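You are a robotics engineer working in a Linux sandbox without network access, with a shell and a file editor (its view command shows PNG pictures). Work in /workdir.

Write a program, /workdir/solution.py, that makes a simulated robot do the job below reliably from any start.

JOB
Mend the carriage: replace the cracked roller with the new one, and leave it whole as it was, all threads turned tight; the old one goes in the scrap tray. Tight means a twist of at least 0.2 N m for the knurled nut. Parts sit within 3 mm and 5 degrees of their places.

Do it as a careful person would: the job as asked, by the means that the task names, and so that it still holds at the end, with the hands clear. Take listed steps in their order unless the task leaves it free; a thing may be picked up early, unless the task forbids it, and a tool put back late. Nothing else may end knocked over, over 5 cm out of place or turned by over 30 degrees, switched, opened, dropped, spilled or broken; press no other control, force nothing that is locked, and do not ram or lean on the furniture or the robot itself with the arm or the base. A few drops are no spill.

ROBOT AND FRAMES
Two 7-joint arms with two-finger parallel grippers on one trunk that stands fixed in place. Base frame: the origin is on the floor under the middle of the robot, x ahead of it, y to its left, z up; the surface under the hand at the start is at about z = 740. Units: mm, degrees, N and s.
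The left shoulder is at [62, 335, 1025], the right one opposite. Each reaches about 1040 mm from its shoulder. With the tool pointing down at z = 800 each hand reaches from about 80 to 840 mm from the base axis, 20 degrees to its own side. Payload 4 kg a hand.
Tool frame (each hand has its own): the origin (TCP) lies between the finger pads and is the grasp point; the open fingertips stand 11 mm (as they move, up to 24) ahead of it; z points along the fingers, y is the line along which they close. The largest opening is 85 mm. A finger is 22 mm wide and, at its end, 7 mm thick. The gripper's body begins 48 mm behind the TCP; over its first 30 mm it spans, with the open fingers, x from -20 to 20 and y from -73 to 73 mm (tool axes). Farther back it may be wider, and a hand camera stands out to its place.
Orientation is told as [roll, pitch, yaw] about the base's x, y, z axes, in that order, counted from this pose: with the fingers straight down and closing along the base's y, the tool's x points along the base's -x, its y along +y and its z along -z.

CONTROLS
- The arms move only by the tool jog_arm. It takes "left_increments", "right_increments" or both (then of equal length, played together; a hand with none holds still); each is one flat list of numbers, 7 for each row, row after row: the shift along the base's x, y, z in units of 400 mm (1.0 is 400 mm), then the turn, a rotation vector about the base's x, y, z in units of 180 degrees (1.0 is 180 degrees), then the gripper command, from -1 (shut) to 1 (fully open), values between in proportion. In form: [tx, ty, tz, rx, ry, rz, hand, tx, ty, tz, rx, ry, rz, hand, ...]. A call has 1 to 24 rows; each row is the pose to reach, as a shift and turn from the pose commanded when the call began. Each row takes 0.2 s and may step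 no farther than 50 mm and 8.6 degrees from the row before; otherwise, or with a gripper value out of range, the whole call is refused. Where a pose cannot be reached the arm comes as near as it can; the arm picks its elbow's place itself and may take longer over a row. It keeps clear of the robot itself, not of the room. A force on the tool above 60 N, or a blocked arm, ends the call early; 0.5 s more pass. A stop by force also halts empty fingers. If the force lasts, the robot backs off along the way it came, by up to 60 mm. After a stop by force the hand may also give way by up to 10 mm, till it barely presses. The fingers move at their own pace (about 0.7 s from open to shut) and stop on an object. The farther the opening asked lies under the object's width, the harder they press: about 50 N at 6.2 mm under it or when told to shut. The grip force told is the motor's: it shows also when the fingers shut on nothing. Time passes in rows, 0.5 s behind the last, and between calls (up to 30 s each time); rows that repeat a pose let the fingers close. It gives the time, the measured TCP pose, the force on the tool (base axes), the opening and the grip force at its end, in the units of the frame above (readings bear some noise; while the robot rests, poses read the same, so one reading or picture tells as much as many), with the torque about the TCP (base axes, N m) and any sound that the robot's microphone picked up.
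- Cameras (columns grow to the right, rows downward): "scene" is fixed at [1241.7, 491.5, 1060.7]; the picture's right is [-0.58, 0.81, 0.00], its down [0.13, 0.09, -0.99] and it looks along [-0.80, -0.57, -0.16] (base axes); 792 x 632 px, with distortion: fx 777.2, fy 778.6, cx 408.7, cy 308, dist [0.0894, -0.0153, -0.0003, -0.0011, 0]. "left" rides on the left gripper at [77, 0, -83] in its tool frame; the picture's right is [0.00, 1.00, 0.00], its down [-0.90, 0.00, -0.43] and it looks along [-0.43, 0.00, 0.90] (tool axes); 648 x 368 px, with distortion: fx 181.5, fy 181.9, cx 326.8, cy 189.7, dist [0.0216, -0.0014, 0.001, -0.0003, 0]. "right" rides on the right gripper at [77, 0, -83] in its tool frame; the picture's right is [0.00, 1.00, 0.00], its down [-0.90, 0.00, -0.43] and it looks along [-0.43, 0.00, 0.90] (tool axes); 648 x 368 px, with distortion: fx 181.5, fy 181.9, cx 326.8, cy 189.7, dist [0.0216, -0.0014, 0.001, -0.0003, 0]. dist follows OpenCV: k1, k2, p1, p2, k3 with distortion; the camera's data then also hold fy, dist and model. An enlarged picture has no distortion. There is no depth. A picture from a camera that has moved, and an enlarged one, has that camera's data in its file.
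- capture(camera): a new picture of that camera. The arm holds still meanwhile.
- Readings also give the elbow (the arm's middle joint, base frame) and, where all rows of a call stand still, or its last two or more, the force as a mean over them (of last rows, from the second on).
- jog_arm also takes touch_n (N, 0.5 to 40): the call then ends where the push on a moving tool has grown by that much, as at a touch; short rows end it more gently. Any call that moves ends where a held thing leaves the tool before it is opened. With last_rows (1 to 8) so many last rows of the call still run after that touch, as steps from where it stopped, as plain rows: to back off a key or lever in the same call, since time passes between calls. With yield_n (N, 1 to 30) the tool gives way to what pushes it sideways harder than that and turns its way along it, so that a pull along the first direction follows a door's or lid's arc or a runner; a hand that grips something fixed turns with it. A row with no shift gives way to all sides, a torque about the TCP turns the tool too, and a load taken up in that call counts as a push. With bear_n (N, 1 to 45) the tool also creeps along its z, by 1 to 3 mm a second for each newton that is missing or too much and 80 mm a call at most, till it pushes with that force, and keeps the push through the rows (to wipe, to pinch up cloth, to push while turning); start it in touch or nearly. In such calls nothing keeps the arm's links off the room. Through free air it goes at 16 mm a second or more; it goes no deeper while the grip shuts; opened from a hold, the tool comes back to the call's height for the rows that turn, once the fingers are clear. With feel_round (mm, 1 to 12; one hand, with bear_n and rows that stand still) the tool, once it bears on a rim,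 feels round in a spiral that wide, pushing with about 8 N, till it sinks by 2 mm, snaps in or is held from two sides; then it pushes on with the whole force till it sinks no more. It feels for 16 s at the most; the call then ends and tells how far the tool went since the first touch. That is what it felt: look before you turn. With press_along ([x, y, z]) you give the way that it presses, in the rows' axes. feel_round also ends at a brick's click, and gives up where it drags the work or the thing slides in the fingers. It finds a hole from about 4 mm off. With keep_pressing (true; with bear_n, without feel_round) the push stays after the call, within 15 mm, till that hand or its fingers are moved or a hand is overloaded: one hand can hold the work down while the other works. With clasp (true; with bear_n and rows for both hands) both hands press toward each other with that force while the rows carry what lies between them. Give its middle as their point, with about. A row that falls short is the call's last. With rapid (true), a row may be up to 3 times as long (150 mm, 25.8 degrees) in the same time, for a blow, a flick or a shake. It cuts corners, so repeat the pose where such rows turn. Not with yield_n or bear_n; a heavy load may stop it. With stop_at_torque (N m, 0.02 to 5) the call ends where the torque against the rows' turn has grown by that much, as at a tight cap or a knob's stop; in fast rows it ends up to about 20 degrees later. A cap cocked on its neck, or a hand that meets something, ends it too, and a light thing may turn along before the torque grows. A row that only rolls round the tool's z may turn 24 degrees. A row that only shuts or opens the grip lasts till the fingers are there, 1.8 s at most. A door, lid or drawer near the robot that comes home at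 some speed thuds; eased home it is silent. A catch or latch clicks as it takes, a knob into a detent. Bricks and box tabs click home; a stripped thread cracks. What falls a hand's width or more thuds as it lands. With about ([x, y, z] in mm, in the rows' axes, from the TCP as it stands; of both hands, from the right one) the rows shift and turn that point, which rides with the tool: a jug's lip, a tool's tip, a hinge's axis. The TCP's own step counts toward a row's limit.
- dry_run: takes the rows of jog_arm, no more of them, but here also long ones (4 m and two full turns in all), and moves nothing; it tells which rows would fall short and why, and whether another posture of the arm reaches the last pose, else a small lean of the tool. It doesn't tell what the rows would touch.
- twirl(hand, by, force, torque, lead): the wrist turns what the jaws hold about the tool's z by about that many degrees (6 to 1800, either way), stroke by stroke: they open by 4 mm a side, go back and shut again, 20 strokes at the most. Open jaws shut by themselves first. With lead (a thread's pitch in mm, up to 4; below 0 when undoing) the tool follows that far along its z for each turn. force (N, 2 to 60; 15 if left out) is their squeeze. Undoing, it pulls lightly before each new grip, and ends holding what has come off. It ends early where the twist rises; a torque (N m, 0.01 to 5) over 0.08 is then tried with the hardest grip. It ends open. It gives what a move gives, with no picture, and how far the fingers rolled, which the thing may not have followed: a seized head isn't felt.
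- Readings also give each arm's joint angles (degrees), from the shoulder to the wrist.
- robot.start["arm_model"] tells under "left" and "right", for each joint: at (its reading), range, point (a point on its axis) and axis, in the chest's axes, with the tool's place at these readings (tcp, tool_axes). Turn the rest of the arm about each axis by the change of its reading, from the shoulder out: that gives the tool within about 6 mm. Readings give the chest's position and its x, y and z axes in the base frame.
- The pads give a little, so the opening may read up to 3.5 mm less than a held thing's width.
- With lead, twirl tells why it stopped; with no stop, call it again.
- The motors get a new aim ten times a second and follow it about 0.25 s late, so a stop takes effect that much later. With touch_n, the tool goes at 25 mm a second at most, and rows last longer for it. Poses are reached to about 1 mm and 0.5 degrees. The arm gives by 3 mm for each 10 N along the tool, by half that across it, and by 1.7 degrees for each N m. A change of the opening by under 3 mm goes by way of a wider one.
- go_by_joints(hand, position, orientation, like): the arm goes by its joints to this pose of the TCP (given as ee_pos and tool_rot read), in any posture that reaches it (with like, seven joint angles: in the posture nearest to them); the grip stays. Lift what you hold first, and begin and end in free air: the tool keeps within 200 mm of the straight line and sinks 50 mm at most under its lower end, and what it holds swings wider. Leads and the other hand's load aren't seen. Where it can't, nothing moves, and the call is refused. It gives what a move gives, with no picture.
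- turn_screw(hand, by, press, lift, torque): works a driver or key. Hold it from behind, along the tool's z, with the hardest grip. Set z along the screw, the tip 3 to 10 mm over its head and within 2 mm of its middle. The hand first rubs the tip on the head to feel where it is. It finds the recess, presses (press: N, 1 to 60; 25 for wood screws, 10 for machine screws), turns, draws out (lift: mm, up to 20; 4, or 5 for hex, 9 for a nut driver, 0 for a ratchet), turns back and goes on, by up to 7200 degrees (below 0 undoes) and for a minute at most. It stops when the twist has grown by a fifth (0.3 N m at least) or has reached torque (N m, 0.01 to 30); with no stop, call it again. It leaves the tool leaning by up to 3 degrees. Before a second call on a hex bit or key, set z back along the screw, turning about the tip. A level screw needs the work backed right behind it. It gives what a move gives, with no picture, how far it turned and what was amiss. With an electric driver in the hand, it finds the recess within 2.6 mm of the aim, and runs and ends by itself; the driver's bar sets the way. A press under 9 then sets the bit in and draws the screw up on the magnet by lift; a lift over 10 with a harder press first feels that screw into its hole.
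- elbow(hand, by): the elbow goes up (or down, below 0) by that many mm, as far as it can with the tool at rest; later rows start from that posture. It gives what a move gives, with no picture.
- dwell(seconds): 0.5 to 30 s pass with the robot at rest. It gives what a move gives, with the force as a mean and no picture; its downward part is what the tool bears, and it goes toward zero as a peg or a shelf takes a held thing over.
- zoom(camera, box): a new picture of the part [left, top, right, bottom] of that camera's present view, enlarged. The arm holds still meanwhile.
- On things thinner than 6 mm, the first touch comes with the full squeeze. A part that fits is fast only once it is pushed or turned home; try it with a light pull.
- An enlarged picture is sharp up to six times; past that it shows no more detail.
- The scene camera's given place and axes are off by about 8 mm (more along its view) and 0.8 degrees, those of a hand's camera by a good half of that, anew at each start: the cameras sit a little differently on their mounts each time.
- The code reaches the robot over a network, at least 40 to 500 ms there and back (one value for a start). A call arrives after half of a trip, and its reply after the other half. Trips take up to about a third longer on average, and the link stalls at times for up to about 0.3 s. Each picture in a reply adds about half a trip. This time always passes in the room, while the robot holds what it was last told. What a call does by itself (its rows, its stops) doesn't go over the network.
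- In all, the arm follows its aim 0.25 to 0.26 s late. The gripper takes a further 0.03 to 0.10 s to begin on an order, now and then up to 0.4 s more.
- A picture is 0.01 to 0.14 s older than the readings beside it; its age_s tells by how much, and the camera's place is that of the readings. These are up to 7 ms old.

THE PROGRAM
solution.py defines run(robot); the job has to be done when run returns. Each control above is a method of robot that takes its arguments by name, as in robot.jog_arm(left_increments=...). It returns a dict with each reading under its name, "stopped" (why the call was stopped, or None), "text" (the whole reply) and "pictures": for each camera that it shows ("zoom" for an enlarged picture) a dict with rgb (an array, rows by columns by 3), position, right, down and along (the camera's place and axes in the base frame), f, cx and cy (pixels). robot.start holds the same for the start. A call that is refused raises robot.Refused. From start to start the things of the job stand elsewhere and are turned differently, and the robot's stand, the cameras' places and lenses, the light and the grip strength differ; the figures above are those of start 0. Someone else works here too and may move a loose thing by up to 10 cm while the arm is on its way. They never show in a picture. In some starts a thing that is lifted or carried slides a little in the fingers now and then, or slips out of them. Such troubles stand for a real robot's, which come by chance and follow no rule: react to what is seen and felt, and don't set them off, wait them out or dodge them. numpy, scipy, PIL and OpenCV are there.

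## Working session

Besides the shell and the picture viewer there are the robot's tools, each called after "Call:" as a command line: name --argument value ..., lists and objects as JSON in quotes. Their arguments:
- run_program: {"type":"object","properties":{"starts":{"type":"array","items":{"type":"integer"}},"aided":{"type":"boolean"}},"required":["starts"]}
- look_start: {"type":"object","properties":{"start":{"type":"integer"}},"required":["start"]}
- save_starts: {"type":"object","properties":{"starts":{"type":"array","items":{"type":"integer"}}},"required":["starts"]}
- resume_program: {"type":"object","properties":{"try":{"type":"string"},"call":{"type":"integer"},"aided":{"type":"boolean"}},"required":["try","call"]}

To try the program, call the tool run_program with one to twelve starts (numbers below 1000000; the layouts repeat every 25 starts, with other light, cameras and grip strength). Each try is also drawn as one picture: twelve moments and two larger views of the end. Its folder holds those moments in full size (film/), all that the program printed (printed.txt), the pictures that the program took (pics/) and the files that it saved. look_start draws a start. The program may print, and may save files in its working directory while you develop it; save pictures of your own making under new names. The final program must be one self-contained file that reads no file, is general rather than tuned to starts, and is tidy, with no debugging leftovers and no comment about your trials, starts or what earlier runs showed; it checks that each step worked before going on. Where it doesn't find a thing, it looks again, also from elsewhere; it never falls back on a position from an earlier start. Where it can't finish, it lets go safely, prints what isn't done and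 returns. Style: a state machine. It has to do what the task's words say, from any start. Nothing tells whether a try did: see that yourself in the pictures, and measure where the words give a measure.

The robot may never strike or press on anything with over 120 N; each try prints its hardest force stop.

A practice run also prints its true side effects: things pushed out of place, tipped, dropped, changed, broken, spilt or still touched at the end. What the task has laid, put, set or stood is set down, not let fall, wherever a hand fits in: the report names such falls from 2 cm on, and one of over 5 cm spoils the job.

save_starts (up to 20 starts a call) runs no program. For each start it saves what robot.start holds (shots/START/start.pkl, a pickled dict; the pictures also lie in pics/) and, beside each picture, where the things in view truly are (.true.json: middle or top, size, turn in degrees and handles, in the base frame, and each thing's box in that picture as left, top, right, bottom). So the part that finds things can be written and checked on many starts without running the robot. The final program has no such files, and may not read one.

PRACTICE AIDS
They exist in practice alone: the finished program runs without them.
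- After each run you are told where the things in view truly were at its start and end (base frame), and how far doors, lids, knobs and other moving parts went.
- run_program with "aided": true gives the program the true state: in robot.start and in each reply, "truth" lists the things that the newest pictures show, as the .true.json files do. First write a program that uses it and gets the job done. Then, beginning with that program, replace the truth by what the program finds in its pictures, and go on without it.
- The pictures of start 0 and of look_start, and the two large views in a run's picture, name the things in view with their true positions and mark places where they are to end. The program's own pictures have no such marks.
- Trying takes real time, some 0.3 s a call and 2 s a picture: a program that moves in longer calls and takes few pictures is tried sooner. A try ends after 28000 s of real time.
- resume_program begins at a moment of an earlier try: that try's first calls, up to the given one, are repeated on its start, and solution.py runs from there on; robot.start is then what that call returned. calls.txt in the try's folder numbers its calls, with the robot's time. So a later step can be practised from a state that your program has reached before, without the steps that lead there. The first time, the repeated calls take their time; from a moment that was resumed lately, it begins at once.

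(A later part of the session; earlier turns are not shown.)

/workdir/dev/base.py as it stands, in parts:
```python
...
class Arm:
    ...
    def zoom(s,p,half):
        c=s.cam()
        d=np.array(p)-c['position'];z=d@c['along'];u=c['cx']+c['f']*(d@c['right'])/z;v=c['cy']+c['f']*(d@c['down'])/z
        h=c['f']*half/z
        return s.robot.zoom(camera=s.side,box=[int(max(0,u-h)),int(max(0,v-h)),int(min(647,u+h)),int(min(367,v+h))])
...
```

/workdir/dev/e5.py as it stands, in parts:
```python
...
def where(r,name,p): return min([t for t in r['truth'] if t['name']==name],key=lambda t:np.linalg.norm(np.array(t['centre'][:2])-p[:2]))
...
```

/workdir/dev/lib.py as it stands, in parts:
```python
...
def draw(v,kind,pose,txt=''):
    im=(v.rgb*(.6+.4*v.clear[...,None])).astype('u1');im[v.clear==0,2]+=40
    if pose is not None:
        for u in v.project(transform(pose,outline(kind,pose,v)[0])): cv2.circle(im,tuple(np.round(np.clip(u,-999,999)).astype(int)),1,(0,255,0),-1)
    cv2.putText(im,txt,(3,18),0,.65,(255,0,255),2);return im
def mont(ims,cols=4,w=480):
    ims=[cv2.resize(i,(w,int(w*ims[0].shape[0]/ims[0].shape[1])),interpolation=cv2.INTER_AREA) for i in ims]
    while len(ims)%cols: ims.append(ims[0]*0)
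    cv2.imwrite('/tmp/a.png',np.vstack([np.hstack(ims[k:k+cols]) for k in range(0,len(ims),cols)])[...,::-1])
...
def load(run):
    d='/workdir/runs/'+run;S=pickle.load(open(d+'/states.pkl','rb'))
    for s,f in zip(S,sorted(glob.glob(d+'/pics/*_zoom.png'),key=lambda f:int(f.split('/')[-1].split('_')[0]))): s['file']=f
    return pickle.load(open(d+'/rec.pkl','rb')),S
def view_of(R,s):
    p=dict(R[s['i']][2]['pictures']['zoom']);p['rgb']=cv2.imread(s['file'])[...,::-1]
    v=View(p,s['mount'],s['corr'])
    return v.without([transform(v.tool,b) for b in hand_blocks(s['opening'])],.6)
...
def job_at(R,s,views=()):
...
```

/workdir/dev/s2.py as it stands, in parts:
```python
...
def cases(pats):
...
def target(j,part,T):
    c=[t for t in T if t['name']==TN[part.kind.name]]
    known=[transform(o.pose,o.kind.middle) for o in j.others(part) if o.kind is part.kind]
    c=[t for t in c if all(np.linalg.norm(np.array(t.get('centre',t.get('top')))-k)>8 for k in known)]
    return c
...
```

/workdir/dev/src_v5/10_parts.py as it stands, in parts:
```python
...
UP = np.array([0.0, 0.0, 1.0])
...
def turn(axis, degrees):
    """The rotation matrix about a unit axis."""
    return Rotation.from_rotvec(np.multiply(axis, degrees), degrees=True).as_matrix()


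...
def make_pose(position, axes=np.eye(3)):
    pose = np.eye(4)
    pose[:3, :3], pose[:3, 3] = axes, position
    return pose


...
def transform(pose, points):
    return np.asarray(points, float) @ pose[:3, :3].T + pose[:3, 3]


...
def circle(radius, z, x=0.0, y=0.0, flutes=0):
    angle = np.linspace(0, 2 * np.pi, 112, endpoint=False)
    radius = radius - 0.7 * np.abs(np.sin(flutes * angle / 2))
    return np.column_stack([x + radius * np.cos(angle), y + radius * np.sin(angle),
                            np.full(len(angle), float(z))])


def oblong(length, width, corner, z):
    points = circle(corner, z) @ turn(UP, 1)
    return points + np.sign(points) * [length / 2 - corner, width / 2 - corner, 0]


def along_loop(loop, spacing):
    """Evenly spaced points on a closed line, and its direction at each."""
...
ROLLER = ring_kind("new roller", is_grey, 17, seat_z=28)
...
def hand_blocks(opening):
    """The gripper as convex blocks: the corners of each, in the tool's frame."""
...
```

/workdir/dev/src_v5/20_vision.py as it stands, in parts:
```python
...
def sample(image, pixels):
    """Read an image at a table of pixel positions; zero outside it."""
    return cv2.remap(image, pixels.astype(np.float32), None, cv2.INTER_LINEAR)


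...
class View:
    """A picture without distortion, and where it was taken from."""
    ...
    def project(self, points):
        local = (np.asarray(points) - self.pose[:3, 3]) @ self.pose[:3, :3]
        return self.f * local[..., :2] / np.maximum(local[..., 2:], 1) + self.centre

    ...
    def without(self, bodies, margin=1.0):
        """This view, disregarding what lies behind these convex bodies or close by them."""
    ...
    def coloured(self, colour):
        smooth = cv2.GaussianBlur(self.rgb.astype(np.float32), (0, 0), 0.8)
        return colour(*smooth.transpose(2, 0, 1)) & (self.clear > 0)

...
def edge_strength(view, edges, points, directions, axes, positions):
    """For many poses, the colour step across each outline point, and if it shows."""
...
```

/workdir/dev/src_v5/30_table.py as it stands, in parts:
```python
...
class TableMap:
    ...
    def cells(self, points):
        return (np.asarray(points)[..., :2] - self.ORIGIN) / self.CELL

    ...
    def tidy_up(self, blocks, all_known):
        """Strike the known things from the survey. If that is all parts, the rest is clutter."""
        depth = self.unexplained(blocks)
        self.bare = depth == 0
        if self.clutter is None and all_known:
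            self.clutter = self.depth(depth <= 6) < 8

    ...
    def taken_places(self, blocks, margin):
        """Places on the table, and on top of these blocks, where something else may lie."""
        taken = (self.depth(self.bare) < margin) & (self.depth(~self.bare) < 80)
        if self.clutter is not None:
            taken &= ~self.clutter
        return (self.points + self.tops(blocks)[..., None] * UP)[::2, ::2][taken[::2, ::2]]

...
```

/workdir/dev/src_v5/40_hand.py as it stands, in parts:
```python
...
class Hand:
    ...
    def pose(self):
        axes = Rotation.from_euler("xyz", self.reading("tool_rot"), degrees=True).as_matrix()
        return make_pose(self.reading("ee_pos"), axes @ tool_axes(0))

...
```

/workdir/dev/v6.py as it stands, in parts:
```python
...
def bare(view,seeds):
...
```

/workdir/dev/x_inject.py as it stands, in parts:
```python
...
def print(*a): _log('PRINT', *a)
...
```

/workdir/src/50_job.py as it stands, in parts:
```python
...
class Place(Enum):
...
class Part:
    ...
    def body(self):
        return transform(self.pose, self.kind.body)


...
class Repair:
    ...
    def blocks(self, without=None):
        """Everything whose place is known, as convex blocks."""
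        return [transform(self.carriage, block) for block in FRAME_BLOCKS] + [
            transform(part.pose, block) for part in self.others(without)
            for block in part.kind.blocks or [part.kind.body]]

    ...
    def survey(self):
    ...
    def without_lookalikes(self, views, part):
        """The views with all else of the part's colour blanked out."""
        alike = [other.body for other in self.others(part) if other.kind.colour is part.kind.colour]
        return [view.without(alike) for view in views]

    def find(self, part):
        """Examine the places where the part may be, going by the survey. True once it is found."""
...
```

```bash
cd /workdir && cat > dev/s3.py <<'EOF'
# rank of the true place among find()'s guesses, over logged surveys
import sys
args=sys.argv[1:];__name__='x'
exec(open('/workdir/dev/s2.py').read())
out=args[0];res=[];clut={}
surroundings, _ = along_loop(oblong(290, 180, 70, 0), 6)
for run,gi,R,s,g,T in cases(args[1:]):
    views=[view_of(R,dict(x,corr=s['corr'])) for x in g]
    j=job_at(R,s,views);j.table.survey(views,transform(j.carriage,surroundings));j.table.clutter=clut.get(run)
    for part in j.parts:
        if part.place is not Place.UNKNOWN: continue
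        ts=target(j,part,T)
        if not ts: continue
        kind=part.kind
        places=j.table.taken_places(j.blocks(), margin=kind.radius/3)
        vs=j.without_lookalikes(views,part)
        yaws=np.arange(0,180,7.5) if kind.is_long else [0]
        sc=np.zeros((len(vs),len(yaws),len(places)),'f4');sh=np.zeros((len(vs),len(places)),'f4')
        face = kind.body[::len(kind.body) // 16] * [0.7, 0.7, 0] + 0.8 * kind.height * UP
        for vi,view in enumerate(vs):
            edges=view.edges(1.2);tinted=view.coloured(kind.colour).astype(np.float32)
            sh[vi]=sample(view.clear,view.project(places[:,None]+face)).mean(1)
            for score,yaw in zip(sc[vi],yaws):
                axes=turn(UP,yaw)
                tint=sample(tinted,view.project(places[:,None]+face@axes.T)).mean(1)
                h=np.flatnonzero(tint>.3)[:30000]
                if not len(h): continue
                loops=kind.rims or (circle(kind.radius,kind.height/2),)
                for loop in loops:
                    st,_=edge_strength(view,edges,*along_loop(loop,np.ptp(loop[:,0])/4),axes[None],places[h])
                    score[h]+=tint[h]*np.log1p(np.minimum(st,8)).mean(1)/len(loops)
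        tot=sc.sum(0);by=tot.argmax(0);sc=sc[:,by,np.arange(len(places))]
        ring={m:sample(j.table.bare.astype('f4'),j.table.cells(places[:,None]+circle(kind.radius+m,0)[::4])).mean(1) for m in (15,25)}
        res.append(dict(run=run,gi=gi,kind=kind.name,r=kind.radius,places=places.astype('f4'),sc=sc,sh=sh,ring=ring,last=None if part.pose is None else part.pose[:3,3],ts=ts,clutter=j.table.clutter is not None))
        t=ts[0];c=np.array(t.get('centre',t.get('top')))
        part.pose=make_pose([c[0],c[1],j.table.z],turn(UP,t['yaw']));part.place=Place.TABLE
    if run not in clut and all(p.place is not Place.UNKNOWN for p in j.parts):
        j.table.tidy_up(j.blocks(),True);clut[run]=j.table.clutter
pickle.dump(res,open(out,'wb'));print(len(res))
EOF
export OMP_NUM_THREADS=1; (time python3 dev/s3.py /tmp/r1.pkl 023 024 025 028 017) & (time python3 dev/s3.py /tmp/r2.pkl 021 022) ; wait
```

```text
187
206
real	6m53.527s
user	6m47.571s
sys	0m1.186s

real	7m35.497s
user	7m29.713s
sys	0m1.362s
```

```bash
cd /workdir && cat > dev/s4.py <<'EOF'
import pickle,numpy as np
from collections import defaultdict
D=pickle.load(open('/tmp/r1.pkl','rb'))+pickle.load(open('/tmp/r2.pkl','rb'))
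def rank(c,s):
    P=c['places'];w=1 if c['last'] is None else 1/(1+np.linalg.norm(P-c['last'],axis=1)/300)
    s=s*w
    d=np.min([np.linalg.norm(P[:,:2]-t.get('centre',t.get('top'))[:2],axis=1) for t in c['ts']],0)
    if d.min()>10: return 99,0
    ratio=s[d<10].max()/(s[d>max(c['r'],14)+8].max()+1e-9)
    for k in range(10):
        i=s.argmax()
        if d[i]<12: return k,ratio
        s=np.where(np.linalg.norm(P-P[i],axis=1)<max(c['r'],14),0,s)
    return 10,ratio
V={
 'sum':lambda c:c['sc'].sum(0),
 'norm1':lambda c:c['sc'].sum(0)/(c['sh'].sum(0)+1),
 'norm.5':lambda c:c['sc'].sum(0)/(c['sh'].sum(0)+.5),
 'max2':lambda c:c['sc'].sum(0)/np.maximum(c['sh'].sum(0),2),
 'sum*ring':lambda c:c['sc'].sum(0)*(1+c['ring'][25]),
 'norm1*ring':lambda c:c['sc'].sum(0)/(c['sh'].sum(0)+1)*(1+c['ring'][25]),
 'norm1*ring15':lambda c:c['sc'].sum(0)/(c['sh'].sum(0)+1)*(1+c['ring'][15]),
 'norm1*2ring':lambda c:c['sc'].sum(0)/(c['sh'].sum(0)+1)*(1+2*c['ring'][25]),
 'max2*ring':lambda c:c['sc'].sum(0)/np.maximum(c['sh'].sum(0),2)*(1+c['ring'][25]),
}
for n,f in V.items():
    print('==',n);G=defaultdict(list)
    for c in D: G[c['kind']+('' if c['clutter'] else '(first)')].append((*rank(c,f(c)),c['run'][:3]+'_'+c['run'][9:]))
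    for k,v in sorted(G.items()):
        r=np.array([x[0] for x in v]);print('  %-20s n%3d top1 %3d top5 %3d'%(k,len(r),(r==0).sum(),(r<5).sum()),' '.join('%s:%d/%.2f'%(x[2],x[0],x[1]) for x in sorted(v,key=lambda x:x[1])[:6]) if 'first' in k or 'new' in k else '')
EOF
python3 dev/s4.py
```

```text
== sum
  belt clamp           n 27 top1  25 top5  25 
  brass collar         n 29 top1  29 top5  29 
  cover                n 36 top1  28 top5  28 
  cracked roller       n 20 top1  19 top5  20 
  knurled nut          n 59 top1  56 top5  56 
  new roller           n 26 top1  25 top5  26 024_203:4/0.77 024_200:0/1.11 017_59:0/1.17 017_59:0/1.19 017_59:0/1.21 017_59:0/1.23
  new roller(first)    n 65 top1  59 top5  64 028_22:10/0.80 022_107:1/0.92 024_206:3/0.93 017_57:1/0.94 021_107:1/0.97 028_20:1/1.00
  scrap tray(first)    n 65 top1  65 top5  65 022_79:0/2.39 021_79:0/2.43 017_59:0/3.27 017_57:0/3.44 017_58:0/3.66 017_60:0/4.09
  thread cap           n 66 top1  55 top5  55 
== norm1
  belt clamp           n 27 top1  25 top5  25 
  brass collar         n 29 top1  29 top5  29 
  cover                n 36 top1  18 top5  28 
  cracked roller       n 20 top1  19 top5  20 
  knurled nut          n 59 top1  56 top5  56 
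  new roller           n 26 top1  25 top5  26 024_203:3/0.89 023_177:0/1.42 017_59:0/1.75 017_59:0/1.75 017_59:0/1.75 017_59:0/1.77
  new roller(first)    n 65 top1  65 top5  65 028_22:0/1.09 017_61:0/1.19 022_85:0/1.20 017_54:0/1.20 023_160:0/1.21 017_55:0/1.21
  scrap tray(first)    n 65 top1  65 top5  65 022_79:0/2.39 021_79:0/2.43 017_57:0/2.89 017_59:0/3.06 017_58:0/3.34 028_23:0/3.67
  thread cap           n 66 top1  55 top5  55 
== norm.5
  belt clamp           n 27 top1  25 top5  25 
  brass collar         n 29 top1  29 top5  29 
  cover                n 36 top1  13 top5  28 
  cracked roller       n 20 top1  19 top5  20 
  knurled nut          n 59 top1  56 top5  56 
  new roller           n 26 top1  25 top5  26 024_203:3/0.90 023_177:0/1.42 017_59:0/1.80 017_59:0/1.80 017_59:0/1.80 017_59:0/1.82
  new roller(first)    n 65 top1  65 top5  65 028_22:0/1.14 017_61:0/1.19 017_54:0/1.20 017_55:0/1.21 022_85:0/1.22 023_160:0/1.22
  scrap tray(first)    n 65 top1  65 top5  65 022_79:0/2.39 021_79:0/2.43 017_57:0/2.81 017_59:0/3.03 017_58:0/3.29 028_23:0/3.58
  thread cap           n 66 top1  55 top5  55 
== max2
  belt clamp           n 27 top1  25 top5  25 
  brass collar         n 29 top1  29 top5  29 
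  cover                n 36 top1   9 top5  28 
  cracked roller       n 20 top1  19 top5  20 
  knurled nut          n 59 top1  56 top5  56 
  new roller           n 26 top1  25 top5  26 024_203:3/0.91 023_177:0/1.43 017_59:0/1.85 017_59:0/1.86 017_59:0/1.86 017_59:0/1.88
  new roller(first)    n 65 top1  65 top5  65 017_61:0/1.19 028_22:0/1.20 017_54:0/1.20 017_55:0/1.21 017_58:0/1.24 022_85:0/1.24
  scrap tray(first)    n 65 top1  65 top5  65 022_79:0/2.39 021_79:0/2.43 017_57:0/2.70 017_59:0/3.00 017_58:0/3.23 028_23:0/3.47
  thread cap           n 66 top1  55 top5  55 
== sum*ring
  belt clamp           n 27 top1  25 top5  25 
  brass collar         n 29 top1  29 top5  29 
  cover                n 36 top1  28 top5  28 
  cracked roller       n 20 top1  19 top5  20 
  knurled nut          n 59 top1  56 top5  56 
  new roller           n 26 top1  26 top5  26 024_203:0/1.05 024_200:0/1.15 017_59:0/1.46 017_59:0/1.48 017_59:0/1.51 017_59:0/1.53
  new roller(first)    n 65 top1  65 top5  65 028_22:0/1.04 021_83:0/1.11 022_107:0/1.16 022_85:0/1.19 017_57:0/1.21 017_60:0/1.23
  scrap tray(first)    n 65 top1  65 top5  65 022_79:0/2.56 021_79:0/2.61 017_58:0/3.21 017_57:0/3.33 017_59:0/3.41 017_60:0/4.50
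  thread cap           n 66 top1  55 top5  55 
== norm1*ring
  belt clamp           n 27 top1  25 top5  25 
  brass collar         n 29 top1  29 top5  29 
  cover                n 36 top1  23 top5  28 
  cracked roller       n 20 top1  19 top5  20 
  knurled nut          n 59 top1  56 top5  56 
  new roller           n 26 top1  26 top5  26 024_203:0/1.28 024_200:0/1.77 023_177:0/1.80 017_59:0/2.18 017_59:0/2.19 017_59:0/2.19
  new roller(first)    n 65 top1  65 top5  65 021_83:0/1.28 022_85:0/1.31 024_208:0/1.32 017_60:0/1.34 023_160:0/1.34 017_58:0/1.36
  scrap tray(first)    n 65 top1  65 top5  65 022_79:0/2.56 021_79:0/2.61 017_57:0/2.79 017_58:0/2.94 017_59:0/3.19 028_23:0/3.56
  thread cap           n 66 top1  55 top5  55 
== norm1*ring15
  belt clamp           n 27 top1  25 top5  25 
  brass collar         n 29 top1  29 top5  29 
  cover                n 36 top1  25 top5  28 
  cracked roller       n 20 top1  19 top5  20 
  knurled nut          n 59 top1  56 top5  56 
  new roller           n 26 top1  26 top5  26 024_203:0/1.16 024_200:0/1.87 017_59:0/1.89 023_177:0/1.90 017_59:0/1.90 017_59:0/1.94
  new roller(first)    n 65 top1  65 top5  65 024_208:0/1.04 021_83:0/1.04 023_160:0/1.07 017_58:0/1.12 017_54:0/1.14 028_22:0/1.14
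  scrap tray(first)    n 65 top1  65 top5  65 022_79:0/2.42 021_79:0/2.45 017_57:0/2.89 017_59:0/2.93 017_58:0/3.54 028_23:0/3.99
  thread cap           n 66 top1  55 top5  55 
== norm1*2ring
  belt clamp           n 27 top1  25 top5  25 
  brass collar         n 29 top1  29 top5  29 
  cover                n 36 top1  23 top5  28 
  cracked roller       n 20 top1  18 top5  20 
  knurled nut          n 59 top1  56 top5  56 
  new roller           n 26 top1  26 top5  26 024_203:0/1.24 024_200:0/1.73 023_177:0/1.76 017_59:0/2.37 017_59:0/2.38 017_59:0/2.38
  new roller(first)    n 65 top1  65 top5  65 021_83:0/1.29 024_208:0/1.33 022_85:0/1.36 017_60:0/1.38 017_58:0/1.39 023_160:0/1.41
  scrap tray(first)    n 65 top1  65 top5  65 022_79:0/2.57 021_79:0/2.62 017_57:0/2.76 017_58:0/2.80 017_59:0/3.22 028_23:0/3.52
  thread cap           n 66 top1  55 top5  55 
== max2*ring
  belt clamp           n 27 top1  25 top5  25 
  brass collar         n 29 top1  29 top5  29 
  cover                n 36 top1  15 top5  28 
  cracked roller       n 20 top1  20 top5  20 
  knurled nut          n 59 top1  56 top5  56 
  new roller           n 26 top1  26 top5  26 024_203:0/1.32 023_177:0/1.76 024_200:0/1.97 017_59:0/2.30 017_59:0/2.31 017_59:0/2.33
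  new roller(first)    n 65 top1  65 top5  65 017_58:0/1.24 024_208:0/1.28 021_83:0/1.34 022_85:0/1.35 017_60:0/1.37 023_160:0/1.38
  scrap tray(first)    n 65 top1  65 top5  65 022_79:0/2.56 021_79:0/2.61 017_57:0/2.62 017_58:0/2.84 017_59:0/3.12 028_23:0/3.36
  thread cap           n 66 top1  55 top5  55 
```

```bash
cd /workdir && python3 - <<'EOF'
s=open('dev/s4.py').read()
a=s.index("V={");b=s.index("for n,f in V")
s=s[:a]+"""V={
 'n2*ring':lambda c:c['sc'].sum(0)/(c['sh'].sum(0)+2)*(1+c['ring'][25]),
 'n3*ring':lambda c:c['sc'].sum(0)/(c['sh'].sum(0)+3)*(1+c['ring'][25]),
 'any1*ring':lambda c:c['sc'].sum(0)/((c['sh']>.3).sum(0)+1)*(1+c['ring'][25]),
 'any2*ring':lambda c:c['sc'].sum(0)/((c['sh']>.3).sum(0)+2)*(1+c['ring'][25]),
}
"""+s[b:].replace("'new' in k","'new' in k or 'cover' in k").replace("sorted(v,key=lambda x:x[1])[:6]","sorted(v,key=lambda x:x[1])[:14 if 'cover' in k else 6]")
exec(s)
EOF
```

```text
== n2*ring
  belt clamp           n 27 top1  25 top5  25 
  brass collar         n 29 top1  29 top5  29 
  cover                n 36 top1  26 top5  28 023_161:99/0.00 023_161:99/0.00 023_161:99/0.00 023_161:99/0.00 021_85:1/0.93 022_158:1/0.95 022_85:0/1.04 023_177:10/1.10 023_177:10/1.10 023_177:10/1.12 023_177:10/1.12 022_107:0/1.12 021_80:0/1.13 023_177:0/1.19
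  cracked roller       n 20 top1  19 top5  20 
  knurled nut          n 59 top1  56 top5  56 
  new roller           n 26 top1  26 top5  26 024_203:0/1.26 024_200:0/1.66 023_177:0/1.81 017_59:0/2.07 017_59:0/2.10 017_59:0/2.10
  new roller(first)    n 65 top1  65 top5  65 021_83:0/1.24 022_85:0/1.28 017_60:0/1.31 028_22:0/1.32 023_160:0/1.32 024_208:0/1.34
  scrap tray(first)    n 65 top1  65 top5  65 022_79:0/2.56 021_79:0/2.61 017_57:0/2.90 017_58:0/3.00 017_59:0/3.24 028_23:0/3.71
  thread cap           n 66 top1  55 top5  55 
== n3*ring
  belt clamp           n 27 top1  25 top5  25 
  brass collar         n 29 top1  29 top5  29 
  cover                n 36 top1  28 top5  28 023_161:99/0.00 023_161:99/0.00 023_161:99/0.00 023_161:99/0.00 023_177:10/1.02 023_177:10/1.03 023_177:10/1.04 022_158:0/1.04 021_85:0/1.05 023_177:10/1.05 022_85:0/1.17 021_80:0/1.25 022_107:0/1.26 023_177:0/1.27
  cracked roller       n 20 top1  19 top5  20 
  knurled nut          n 59 top1  56 top5  56 
  new roller           n 26 top1  26 top5  26 024_203:0/1.24 024_200:0/1.58 023_177:0/1.80 017_59:0/1.98 017_59:0/2.01 017_59:0/2.04
  new roller(first)    n 65 top1  65 top5  65 021_83:0/1.22 022_85:0/1.27 028_22:0/1.27 017_60:0/1.30 023_160:0/1.31 024_208:0/1.36
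  scrap tray(first)    n 65 top1  65 top5  65 022_79:0/2.56 021_79:0/2.61 017_57:0/2.97 017_58:0/3.04 017_59:0/3.26 028_23:0/3.82
  thread cap           n 66 top1  55 top5  55 
== any1*ring
  belt clamp           n 27 top1  25 top5  25 
  brass collar         n 29 top1  29 top5  29 
  cover                n 36 top1  12 top5  28 023_161:99/0.00 023_161:99/0.00 023_161:99/0.00 023_161:99/0.00 022_158:1/0.32 021_80:1/0.43 021_80:1/0.44 021_80:1/0.44 021_80:1/0.47 021_85:1/0.48 023_158:1/0.52 021_80:1/0.56 021_80:1/0.56 022_80:1/0.59
  cracked roller       n 20 top1  19 top5  20 
  knurled nut          n 59 top1  56 top5  56 
  new roller           n 26 top1  26 top5  26 024_203:0/1.30 023_177:0/1.70 024_200:0/1.77 017_59:0/2.03 017_59:0/2.03 017_59:0/2.04
  new roller(first)    n 65 top1  65 top5  65 021_83:0/1.11 022_85:0/1.19 023_158:0/1.21 017_60:0/1.23 024_208:0/1.23 023_160:0/1.25
  scrap tray(first)    n 65 top1  65 top5  65 022_79:0/2.56 021_79:0/2.61 017_57:0/2.83 017_58:0/3.21 028_23:0/3.39 017_59:0/3.41
  thread cap           n 66 top1  55 top5  55 
== any2*ring
  belt clamp           n 27 top1  25 top5  25 
  brass collar         n 29 top1  29 top5  29 
  cover                n 36 top1  18 top5  28 023_161:99/0.00 023_161:99/0.00 023_161:99/0.00 023_161:99/0.00 022_158:1/0.55 021_80:1/0.73 021_80:1/0.75 021_80:1/0.76 021_80:1/0.80 023_177:10/0.82 023_177:10/0.83 023_177:10/0.83 023_177:10/0.83 021_85:1/0.84
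  cracked roller       n 20 top1  19 top5  20 
  knurled nut          n 59 top1  56 top5  56 
  new roller           n 26 top1  26 top5  26 024_203:0/1.27 024_200:0/1.66 023_177:0/1.73 017_59:0/1.94 017_59:0/1.97 017_59:0/1.97
  new roller(first)    n 65 top1  65 top5  65 021_83:0/1.11 022_85:0/1.19 017_60:0/1.23 023_160:0/1.25 028_22:0/1.25 024_208:0/1.27
  scrap tray(first)    n 65 top1  65 top5  65 022_79:0/2.56 021_79:0/2.61 017_57:0/3.02 017_58:0/3.21 017_59:0/3.41 028_23:0/3.56
  thread cap           n 66 top1  55 top5  55 
```

```bash
cd /workdir && cat > dev/s5.py <<'EOF'
import glob,re,numpy as np
from collections import defaultdict
G=defaultdict(list)
for f in sorted(glob.glob('runs/0[12][0-9]_*/log.txt')):
    if f[5:8]<'017': continue
    for l in open(f):
        m=re.match(r'\s+ANY(\d) (.*?) \[(.*?)\] yaw \S+ lean (\S+) moved \[.*?\] q (\S+) col (\S+)(?: err \[(.*?)\])?',l)
        if m:
            e=np.linalg.norm(np.array(m[7].split(),float)) if m[7] else 999
            G[m[2],e<(14 if 'tray' in m[2] else 5)].append((float(m[5]),float(m[6]),m[1],float(m[4]),f[5:8]+'_'+f.split('start')[1].split('/')[0]))
for k in sorted(G):
    v=sorted(G[k],reverse=not k[1])
    print(k,len(v),' '.join('%.2f/c%.2f/v%s/l%d/%s'%x for x in v[:7]))
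EOF
python3 dev/s5.py; ls runs/027_start22/pics | head -80 | tr '\n' ' '; cat runs/027_start22/printed.txt; cat src/40_hand.py | sed -n 1,246p
```

```text
('belt clamp', np.False_) 23 0.33/c0.46/v4/l112/023_161 0.33/c0.44/v4/l118/023_161 0.33/c0.00/v4/l106/022_85 0.31/c0.00/v4/l106/023_158 0.30/c0.43/v4/l117/023_161 0.30/c0.00/v4/l19/021_75 0.29/c0.43/v4/l122/023_161
('belt clamp', np.True_) 36 0.34/c0.41/v4/l122/023_161 0.45/c0.40/v4/l0/023_161 0.45/c0.40/v4/l0/023_161 0.46/c0.40/v4/l1/023_161 0.46/c0.40/v4/l1/023_161 0.46/c0.41/v4/l0/023_161 0.65/c0.89/v4/l14/021_77
('brass collar', np.False_) 4 0.99/c0.78/v4/l0/022_156 0.99/c0.77/v4/l0/023_80 0.27/c0.00/v4/l112/021_76 0.26/c0.00/v4/l96/022_79
('brass collar', np.True_) 38 0.79/c0.63/v4/l1/023_161 0.88/c0.87/v4/l90/022_80 0.90/c0.85/v4/l89/022_80 0.91/c0.86/v4/l89/022_156 0.91/c0.87/v4/l89/022_156 0.93/c0.95/v4/l88/021_79 0.95/c0.59/v4/l0/022_79
('cover', np.False_) 48 0.37/c0.62/v4/l34/023_177 0.36/c0.61/v4/l35/023_177 0.34/c1.00/v4/l11/023_177 0.31/c0.90/v4/l8/023_177 0.30/c1.00/v4/l5/023_177 0.30/c0.84/v4/l1/023_161 0.30/c0.84/v4/l1/023_161
('cover', np.True_) 55 0.80/c1.00/v4/l0/024_205 0.82/c1.00/v4/l0/021_107 0.87/c1.00/v4/l16/023_158 0.88/c1.00/v4/l11/022_158 0.89/c1.00/v4/l9/021_80 0.89/c1.00/v4/l14/021_85 0.90/c1.00/v4/l14/021_85
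('cracked roller', np.False_) 2 0.38/c0.07/v4/l1/022_158 0.36/c0.36/v4/l70/022_158
('cracked roller', np.True_) 81 0.65/c0.94/v4/l88/017_58 0.71/c0.95/v4/l88/017_58 0.82/c0.93/v4/l34/021_79 0.85/c0.80/v4/l2/017_57 0.85/c0.84/v4/l2/017_58 0.85/c0.95/v4/l2/017_58 0.85/c0.96/v4/l1/017_57
('knurled nut', np.False_) 14 0.36/c0.64/v3/l85/021_80 0.35/c0.57/v4/l79/023_80 0.34/c0.60/v4/l23/022_80 0.33/c0.65/v3/l88/021_80 0.33/c0.00/v4/l91/022_158 0.32/c0.63/v3/l95/021_80 0.32/c0.00/v4/l93/023_175
('knurled nut', np.True_) 119 0.67/c0.61/v4/l177/022_107 0.70/c0.66/v4/l178/022_80 0.77/c0.81/v4/l90/021_76 0.78/c0.70/v4/l1/021_79 0.81/c0.85/v4/l88/021_76 0.81/c0.95/v4/l0/017_57 0.82/c0.86/v4/l90/021_76
('new roller', np.False_) 72 0.57/c1.00/v3/l3/017_59 0.55/c1.00/v3/l4/017_59 0.55/c1.00/v3/l3/017_59 0.54/c1.00/v3/l4/017_59 0.54/c1.00/v3/l4/017_59 0.54/c1.00/v3/l3/017_59 0.53/c1.00/v3/l4/017_59
('new roller', np.True_) 98 0.73/c1.00/v4/l90/023_177 0.76/c1.00/v4/l89/024_203 0.80/c1.00/v4/l88/024_203 0.81/c1.00/v4/l87/023_177 0.82/c1.00/v4/l1/017_58 0.83/c1.00/v4/l0/017_57 0.86/c1.00/v4/l3/017_50
('scrap tray', np.False_) 1 0.89/c0.95/v4/l1/017_59
('scrap tray', np.True_) 56 0.91/c0.95/v4/l3/017_58 0.95/c0.93/v4/l0/024_211 0.95/c0.93/v4/l0/025_211 0.95/c0.94/v4/l0/021_85 0.95/c0.94/v4/l0/023_161 0.96/c0.94/v4/l0/017_61 0.96/c0.94/v4/l0/024_202
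('thread cap', np.False_) 35 0.78/c0.00/v4/l62/022_158 0.72/c0.00/v4/l168/022_158 0.71/c0.00/v4/l167/022_158 0.69/c0.00/v4/l172/022_158 0.54/c0.01/v4/l5/022_79 0.48/c0.00/v4/l0/021_75 0.45/c0.00/v4/l6/021_84
('thread cap', np.True_) 119 0.36/c0.26/v4/l0/021_85 0.71/c0.64/v4/l0/023_158 0.74/c0.61/v4/l0/023_158 0.82/c0.92/v4/l1/017_57 0.86/c0.75/v4/l0/021_75 0.89/c0.85/v4/l0/021_75 0.91/c0.93/v4/l90/022_80
000_left.json 000_left.png 000_right.json 000_right.png 000_scene.json 000_scene.png 005_zoom.json 005_zoom.png 009_zoom.json 009_zoom.png 012_zoom.json 012_zoom.png 014_zoom.json 014_zoom.png 017_zoom.json 017_zoom.png 019_zoom.json 019_zoom.png 022_zoom.json 022_zoom.png 026_zoom.json 026_zoom.png 029_zoom.json 029_zoom.png 031_zoom.json 031_zoom.png 034_zoom.json 034_zoom.png 036_zoom.json 036_zoom.png 039_zoom.json 039_zoom.png 041_zoom.json 041_zoom.png 044_zoom.json 044_zoom.png 046_zoom.json 046_zoom.png 052_zoom.json 052_zoom.png 060_zoom.json 060_zoom.png 064_zoom.json 064_zoom.png 067_zoom.json 067_zoom.png 077_zoom.json 077_zoom.png 079_zoom.json 079_zoom.png 083_zoom.json 083_zoom.png 088_zoom.json 088_zoom.png 094_zoom.json 094_zoom.png 098_zoom.json 098_zoom.png 103_zoom.json 103_zoom.png 111_zoom.json 111_zoom.png 115_zoom.json 115_zoom.png 120_zoom.json 120_zoom.png 129_zoom.json 129_zoom.png 132_zoom.json 132_zoom.png 138_zoom.json 138_zoom.png 146_zoom.json 146_zoom.png 150_zoom.json 150_zoom.png 155_zoom.json 155_zoom.png 165_zoom.json 165_zoom.png grasp: the new roller is not where it was
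grasp: the new roller is not where it was
grasp: the new roller is not where it was
grasp: the new roller is not where it was
grasp: the new roller is not where it was
grasp: the new roller is not where it was
grasp: the new roller is not where it was
grasp: the new roller is not where it was
Not done: the new roller is tipped over or lying on something, to be put in the carriage.
Not done: the thread cap is in the carriage, to be put in the carriage.
Not done: the thread cap is in the carriage, to be put in the carriage.
Not done: the knurled nut is in the carriage, to be put in the carriage.
Not done: the knurled nut is in the carriage, to be put in the carriage.
Not done: the belt clamp is in the carriage, to be put in the carriage.
Not done: the cover is in the carriage, to be put in the carriage.
Not done: the brass collar is in the carriage, to be put in the carriage.
Not done: the cracked roller is in the carriage, to be put in the scrap tray.
# -------------------------------------------------------------------- hand

def tool_axes(yaw, tilt=0.0):
    """Fingers down, turned by yaw; a tilt points them toward the camera's side."""
    return turn(UP, yaw) @ turn((0, 1, 0), tilt) @ np.diag([-1.0, 1.0, -1.0])


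def tool_yaw(pose):
    """The tool's yaw, counted within the wrist's range."""
    return wrapped(bearing(pose[:3, 1]) + 60) - 150


def pose_figures(pose):
    """The tool's position, its tilt as a rotation vector, and its yaw."""
    yaw = tool_yaw(pose)
    return np.r_[pose[:3, 3], rotation_vector(pose[:3, :3] @ tool_axes(yaw).T), yaw]


def partway(start, goal, share):
    """A pose between two others, the wrist turning the way that its range allows."""
    figures = (1 - share) * pose_figures(start) + share * pose_figures(goal)
    return make_pose(figures[:3], turn(figures[3:6], 1) @ tool_axes(figures[6]))


def poses_between(start, goal, step):
    """A straight way in rows; a fast one slows down at its end."""
    change = pose_figures(goal) - pose_figures(start)
    shift, tilt, swing = map(np.linalg.norm, np.split(change, [3, 6]))
    shares = np.linspace(0, 1, int(np.ceil(max(shift / step, (tilt + swing) / 8, 1))) + 1)[1:]
    if shift * shares[0] > 8:
        shares = np.r_[shares[:-1], 1 - shares[0] * np.array([0.4, 0.1, 0])]
    return [partway(start, goal, share) for share in shares]


class Hand:
    """One arm with its gripper and camera, driven by absolute poses."""

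    def __init__(self, robot, side):
        self.robot, self.side, self.reply = robot, side, robot.start
        self.aim = self.pose
        self.asked_opening = min(self.opening, WIDEST)
        self.heard = ""
        self.fell_short = False
        self.lens = robot.start["pictures"][side]
        self.mount = np.linalg.inv(self.pose) @ camera_pose(self.lens)
        self.correction = np.eye(4)
        model = robot.start["arm_model"][side]
        shoulder, elbow, wrist = np.array(model["point"])[1::2]
        self.shoulder = shoulder + robot.start["chest position"]
        self.links = np.linalg.norm([elbow - shoulder, wrist - elbow], axis=1)
        self.wrist = -UP * np.linalg.norm(wrist - model["tcp"])

    def reading(self, name):
        return np.array(self.reply[f"{self.side}_{name}"])

    @property
    def pose(self):
        axes = Rotation.from_euler("xyz", self.reading("tool_rot"), degrees=True).as_matrix()
        return make_pose(self.reading("ee_pos"), axes @ tool_axes(0))

    @property
    def opening(self):
        return float(self.reading("gripper_width"))

    @property
    def is_twisted(self):
        """Whether the arm is in a posture from which its joints would run into their ends."""
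        angles = self.reading("joint angles")
        return (self.fell_short or max(abs(angles[::2][:3]) - (100, 130, 130)) > 0
                or abs(angles[6] - tool_yaw(self.pose) - 140) > 170)

    def holds(self, width):
        return abs(self.opening - width) < 3.5 and self.reading("grasp_force") > 5

    def joints(self, pose, swing=0.0):
        """The elbow and the wrist at this pose, the elbow swung outward from the top."""
        wrist = transform(pose, self.wrist)
        span, along = np.linalg.norm(wrist - self.shoulder), unit(wrist - self.shoulder)
        upper, fore = self.links
        run = min((span ** 2 + upper ** 2 - fore ** 2) / (2 * span), upper)
        across = turn(along, swing) @ unit(UP - along * along[2])
        return self.shoulder + along * run + across * np.sqrt(upper ** 2 - run ** 2), wrist

    def slack(self, pose):
        """How much farther the arm could stretch, or its wrist bend, at this pose."""
        elbow, wrist = self.joints(pose)
        bend = np.degrees(np.arccos(unit(wrist - elbow) @ pose[:3, 2]))
        return min(self.links.sum() - np.linalg.norm(wrist - self.shoulder), 2 * (117 - bend))

    def is_cramped(self, pose):
        """Whether the wrist would have to bend backward, which throws the elbow down and out."""
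        elbow, wrist = self.joints(pose)
        inward = np.cross(unit(np.cross(UP, wrist - self.shoulder)), unit(wrist - elbow))
        return pose[:3, 2] @ inward < -0.05

    def arm_points(self, pose):
        """Points on the underside of the arm, as far as it is over the table."""
        elbow, wrist = self.joints(pose, swing=45)
        line = np.vstack([np.linspace(self.shoulder, elbow, 12), np.linspace(elbow, wrist, 8)])
        line = line[line[:, 0] > self.shoulder[0] + 200]
        return (line[:, None] + [(0, -45, -35), (0, 0, -55), (0, 45, -35)]).reshape(-1, 3)

    def leaned_into_reach(self, pose):
        """The pose, with the wrist leaned toward the shoulder as far as reach needs."""
        axis = unit(np.cross(pose[:3, 3] - self.shoulder, UP))
        for angle in range(0, 60, 2):
            leaned = make_pose(pose[:3, 3], turn(axis, angle) @ pose[:3, :3])
            if self.slack(leaned) > 12:
                break
        return leaned

    def steps_to(self, poses):
        return [(pose[:3, 3] - self.aim[:3, 3], rotation_vector(pose[:3, :3] @ self.aim[:3, :3].T))
                for pose in poses]

    def increments(self, steps):
        grip = np.clip(2 * self.asked_opening / WIDEST - 1, -1, 1)
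        rows = [[*shift / 400, *rotation / 180, grip] for shift, rotation in steps]
        return {f"{self.side}_increments": np.ravel(rows).tolist()}

    def can_reach(self, *poses):
        way = [row for start, goal in zip((self.aim, *poses), poses)
               for row in poses_between(start, goal, 40)[::-6][::-1]]
        return "fall short" not in self.robot.dry_run(**self.increments(self.steps_to(way)))["text"]

    def jog(self, steps, **guard):
        """Run one call. True if its touch or torque guard ended it."""
        self.reply = self.robot.jog_arm(**self.increments(steps), **guard)
        self.heard += str(self.reply.get("heard", ""))
        shift, rotation = steps[-1]
        stopped = self.reply["stopped"] or ""
        if "on the row's line" in stopped:
            done = (self.pose[:3, 3] - self.aim[:3, 3]) @ shift / max(shift @ shift, 1e-9)
            shift, rotation = done * shift, done * rotation
        self.aim = make_pose(self.aim[:3, 3] + shift, turn(rotation, 1) @ self.aim[:3, :3])
        short = "out of reach" in self.reply["text"]
        missed_by = np.linalg.norm(self.aim[:3, 3] - self.pose[:3, 3])
        if short or (stopped and "on the row's line" not in stopped):
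            self.aim = self.pose
        if stopped and "asked" not in stopped:
            raise Setback(stopped)
        if short and not stopped and missed_by > 5:
            self.fell_short = True
            raise Setback("a pose was out of reach")
        return bool(stopped)

    def rows_clear_of_wall(self, rows):
        """How many rows may run before the elbow swings out beyond the shoulder."""
        room = self.reading("elbow")[1] - self.shoulder[1] + 35
        for count, row in enumerate(rows):
            outward = transform(self.aim, self.wrist)[1] - transform(row, self.wrist)[1]
            sway = (0.6 * outward + 0.9 * max(tool_yaw(row) - tool_yaw(self.aim), 0)
                    + 200 * max(row[1, 2] - self.aim[1, 2], 0))
            if self.side == "right" and sway > max(room, 3):
                return count
        return len(rows)

    def move(self, *goals, step=40.0, rest=0, opening=None, **guard):
        """Go straight from goal to goal, then rest some rows. True if a guard ended it."""
        if opening is not None:
            self.asked_opening = opening
        legs = [leg for leg in zip((self.aim, *goals), goals) if not np.allclose(*leg)]
        rows = [row for leg in legs for row in poses_between(*leg, step)] or [goals[-1]]
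        rows += [goals[-1]] * rest
        while rows:
            count = len(np.array_split(rows, -(-len(rows) // 22))[0])
            if self.rows_clear_of_wall(rows[:count]) < count:
                self.reply = self.robot.elbow(hand=self.side, by=200)
                count = max(self.rows_clear_of_wall(rows[:count]), 4)
            if self.jog(self.steps_to(rows[:count]), **guard):
                return True
            rows = rows[count:]
        return False

    def settle(self, goal, within=0.6):
        """Come to rest in free air, exactly over the goal. True if something is in the way."""
        if self.move(goal, step=5, rest=2, touch_n=10):
            return True
        for _ in range(4):
            if apart(self.pose, goal) < within:
                break
            error, twist = self.steps_to([self.pose])[0]
            self.aim = make_pose(self.aim[:3, 3] + 0.3 * error, turn(twist, 0.3) @ self.aim[:3, :3])
            self.move(goal, rest=1)
        return False

    def roll(self, angle, rise=0.0, step=13.0, **guard):
        """Turn about the tool's axis, anticlockwise seen from above, while rising."""
        back = -self.aim[:3, 2]
        shares = np.linspace(0, 1, int(abs(angle) // step) + 2)[1:]
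        return self.jog([(back * rise * share, back * angle * share) for share in shares], **guard)

    def set_fingers(self, opening):
        self.move(self.aim, opening=opening)

    def feel(self, on_rim):
        """Press lightly downward, feeling round for a hole or giving way sideways."""
        way = {"feel_round": 4} if on_rim else {"yield_n": 2}
        self.reply = self.robot.jog_arm(**self.increments(self.steps_to([self.aim] * 6)),
                                        bear_n=8, press_along=[0, 0, -1], **way)
        self.aim = self.pose

    def stroke(self, way):
        """Touch what lies just under the fingertips and slide it this way."""
        self.move(shifted(self.aim, -UP * 12), step=2, touch_n=3)
        self.move(shifted(self.aim, way), step=2.5, bear_n=6, press_along=[0, 0, -1])
        self.aim = self.pose

    def tighten(self, torque):
        """Turn a nut slowly till it resists with this torque, and a little on. True if it did."""
        reached = self.roll(-50, step=2.5, stop_at_torque=torque)
        self.roll(-8, step=2.5)
        return reached

    def go_by_joints(self, position, yaw, **posture):
        self.reply = self.robot.go_by_joints(hand=self.side, position=list(map(float, position)),
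                                             orientation=[0, 0, yaw], **posture)
        self.aim, self.fell_short = self.pose, False

    def finder(self, pose):
        """The camera's geometry with the tool at this pose."""
        view = View(self.lens, self.mount, self.correction)
        view.pose = pose @ self.mount @ self.correction
        return view

    def would_see(self, points, pose):
        """Whether these points would show from this pose, past the open fingers."""
        view = self.finder(pose).without([transform(pose, block) for block in hand_blocks(WIDEST)])
        return view.shows(points).mean() > 0.8

    def look(self, points=None, margin=12.0):
        """A view enlarged on these points, or the whole view, without the fingers."""
        size = np.array(self.lens["rgb"].shape[1::-1])
        low, high = np.zeros(2), size
        if points is not None:
            finder = self.finder(self.pose)
            pixels = finder.project(points)
            border = margin * finder.scale(np.mean(points, axis=0))
            low = np.clip(pixels.min(0) - border, 0, size - 40)
            high = np.clip(pixels.max(0) + border, low + 40, size)
        reply = self.robot.zoom(camera=self.side, box=[int(edge) for edge in (*low, *high)])
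        view = View(reply["pictures"]["zoom"], self.mount, self.correction)
        fingers = [transform(view.tool, block) for block in hand_blocks(self.opening)]
        return view.without(fingers, margin=0.6)
```

```bash
cd /workdir && cat runs/027_start22/pics/052_zoom.json; ls runs/027_start22/pics/*zoom.json | sed 's/.*\///;s/_.*//' | sort -n | tr '\n' ' '; cat > dev/s6.py <<'EOF'
exec(open('/workdir/dev/lib.py').read())
import json
R,S=load('028_start22');s=S[-1]
F=sorted(glob.glob('runs/027_start22/pics/*zoom.json'),key=lambda f:int(f.split('/')[-1].split('_')[0]))
def V(f):
    p=json.load(open(f));p['rgb']=cv2.imread(f[:-4]+'png')[...,::-1]
    v=View(p,s['mount'],s['corr']);return v.without([transform(v.tool,b) for b in hand_blocks(85)],.6)
vs=[V(f) for f in F[16:64]]
mont([draw(v,ROLLER,None,f.split('/')[-1][:3]) for v,f in zip(vs,F[16:])],8,240)
EOF
python3 dev/s6.py
```

```text
{"position": [224.9, -228.7, 1129.6], "right": [-0.8675, 0.4974, 0.0], "down": [0.4501, 0.7851, 0.4256], "along": [0.2117, 0.3692, -0.9049], "f": 868.9, "cx": 325.4, "cy": 289.3, "age_s": 0.078}005 009 012 014 017 019 022 026 029 031 034 036 039 041 044 046 052 060 064 067 077 079 083 088 094 098 103 111 115 120 129 132 138 146 150 155 165 169 171 174 176 178 180 190 200 203 208 218 221 223 225 227 230 232 236 246 249 254 263 266 269 271 273 275 277 281 291 294 299 308 311 314 316 318 320 322 326 336 339 346 355 358 362 372 376 378 380 382 384 387 396 405 408 413 422 425 427 429 432 434 436 440 447 450 458 467 470 474 484 488 490 492 494 496 498 506 514 517 521 531 535 537 539 541 543 545 554 564 567 
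```

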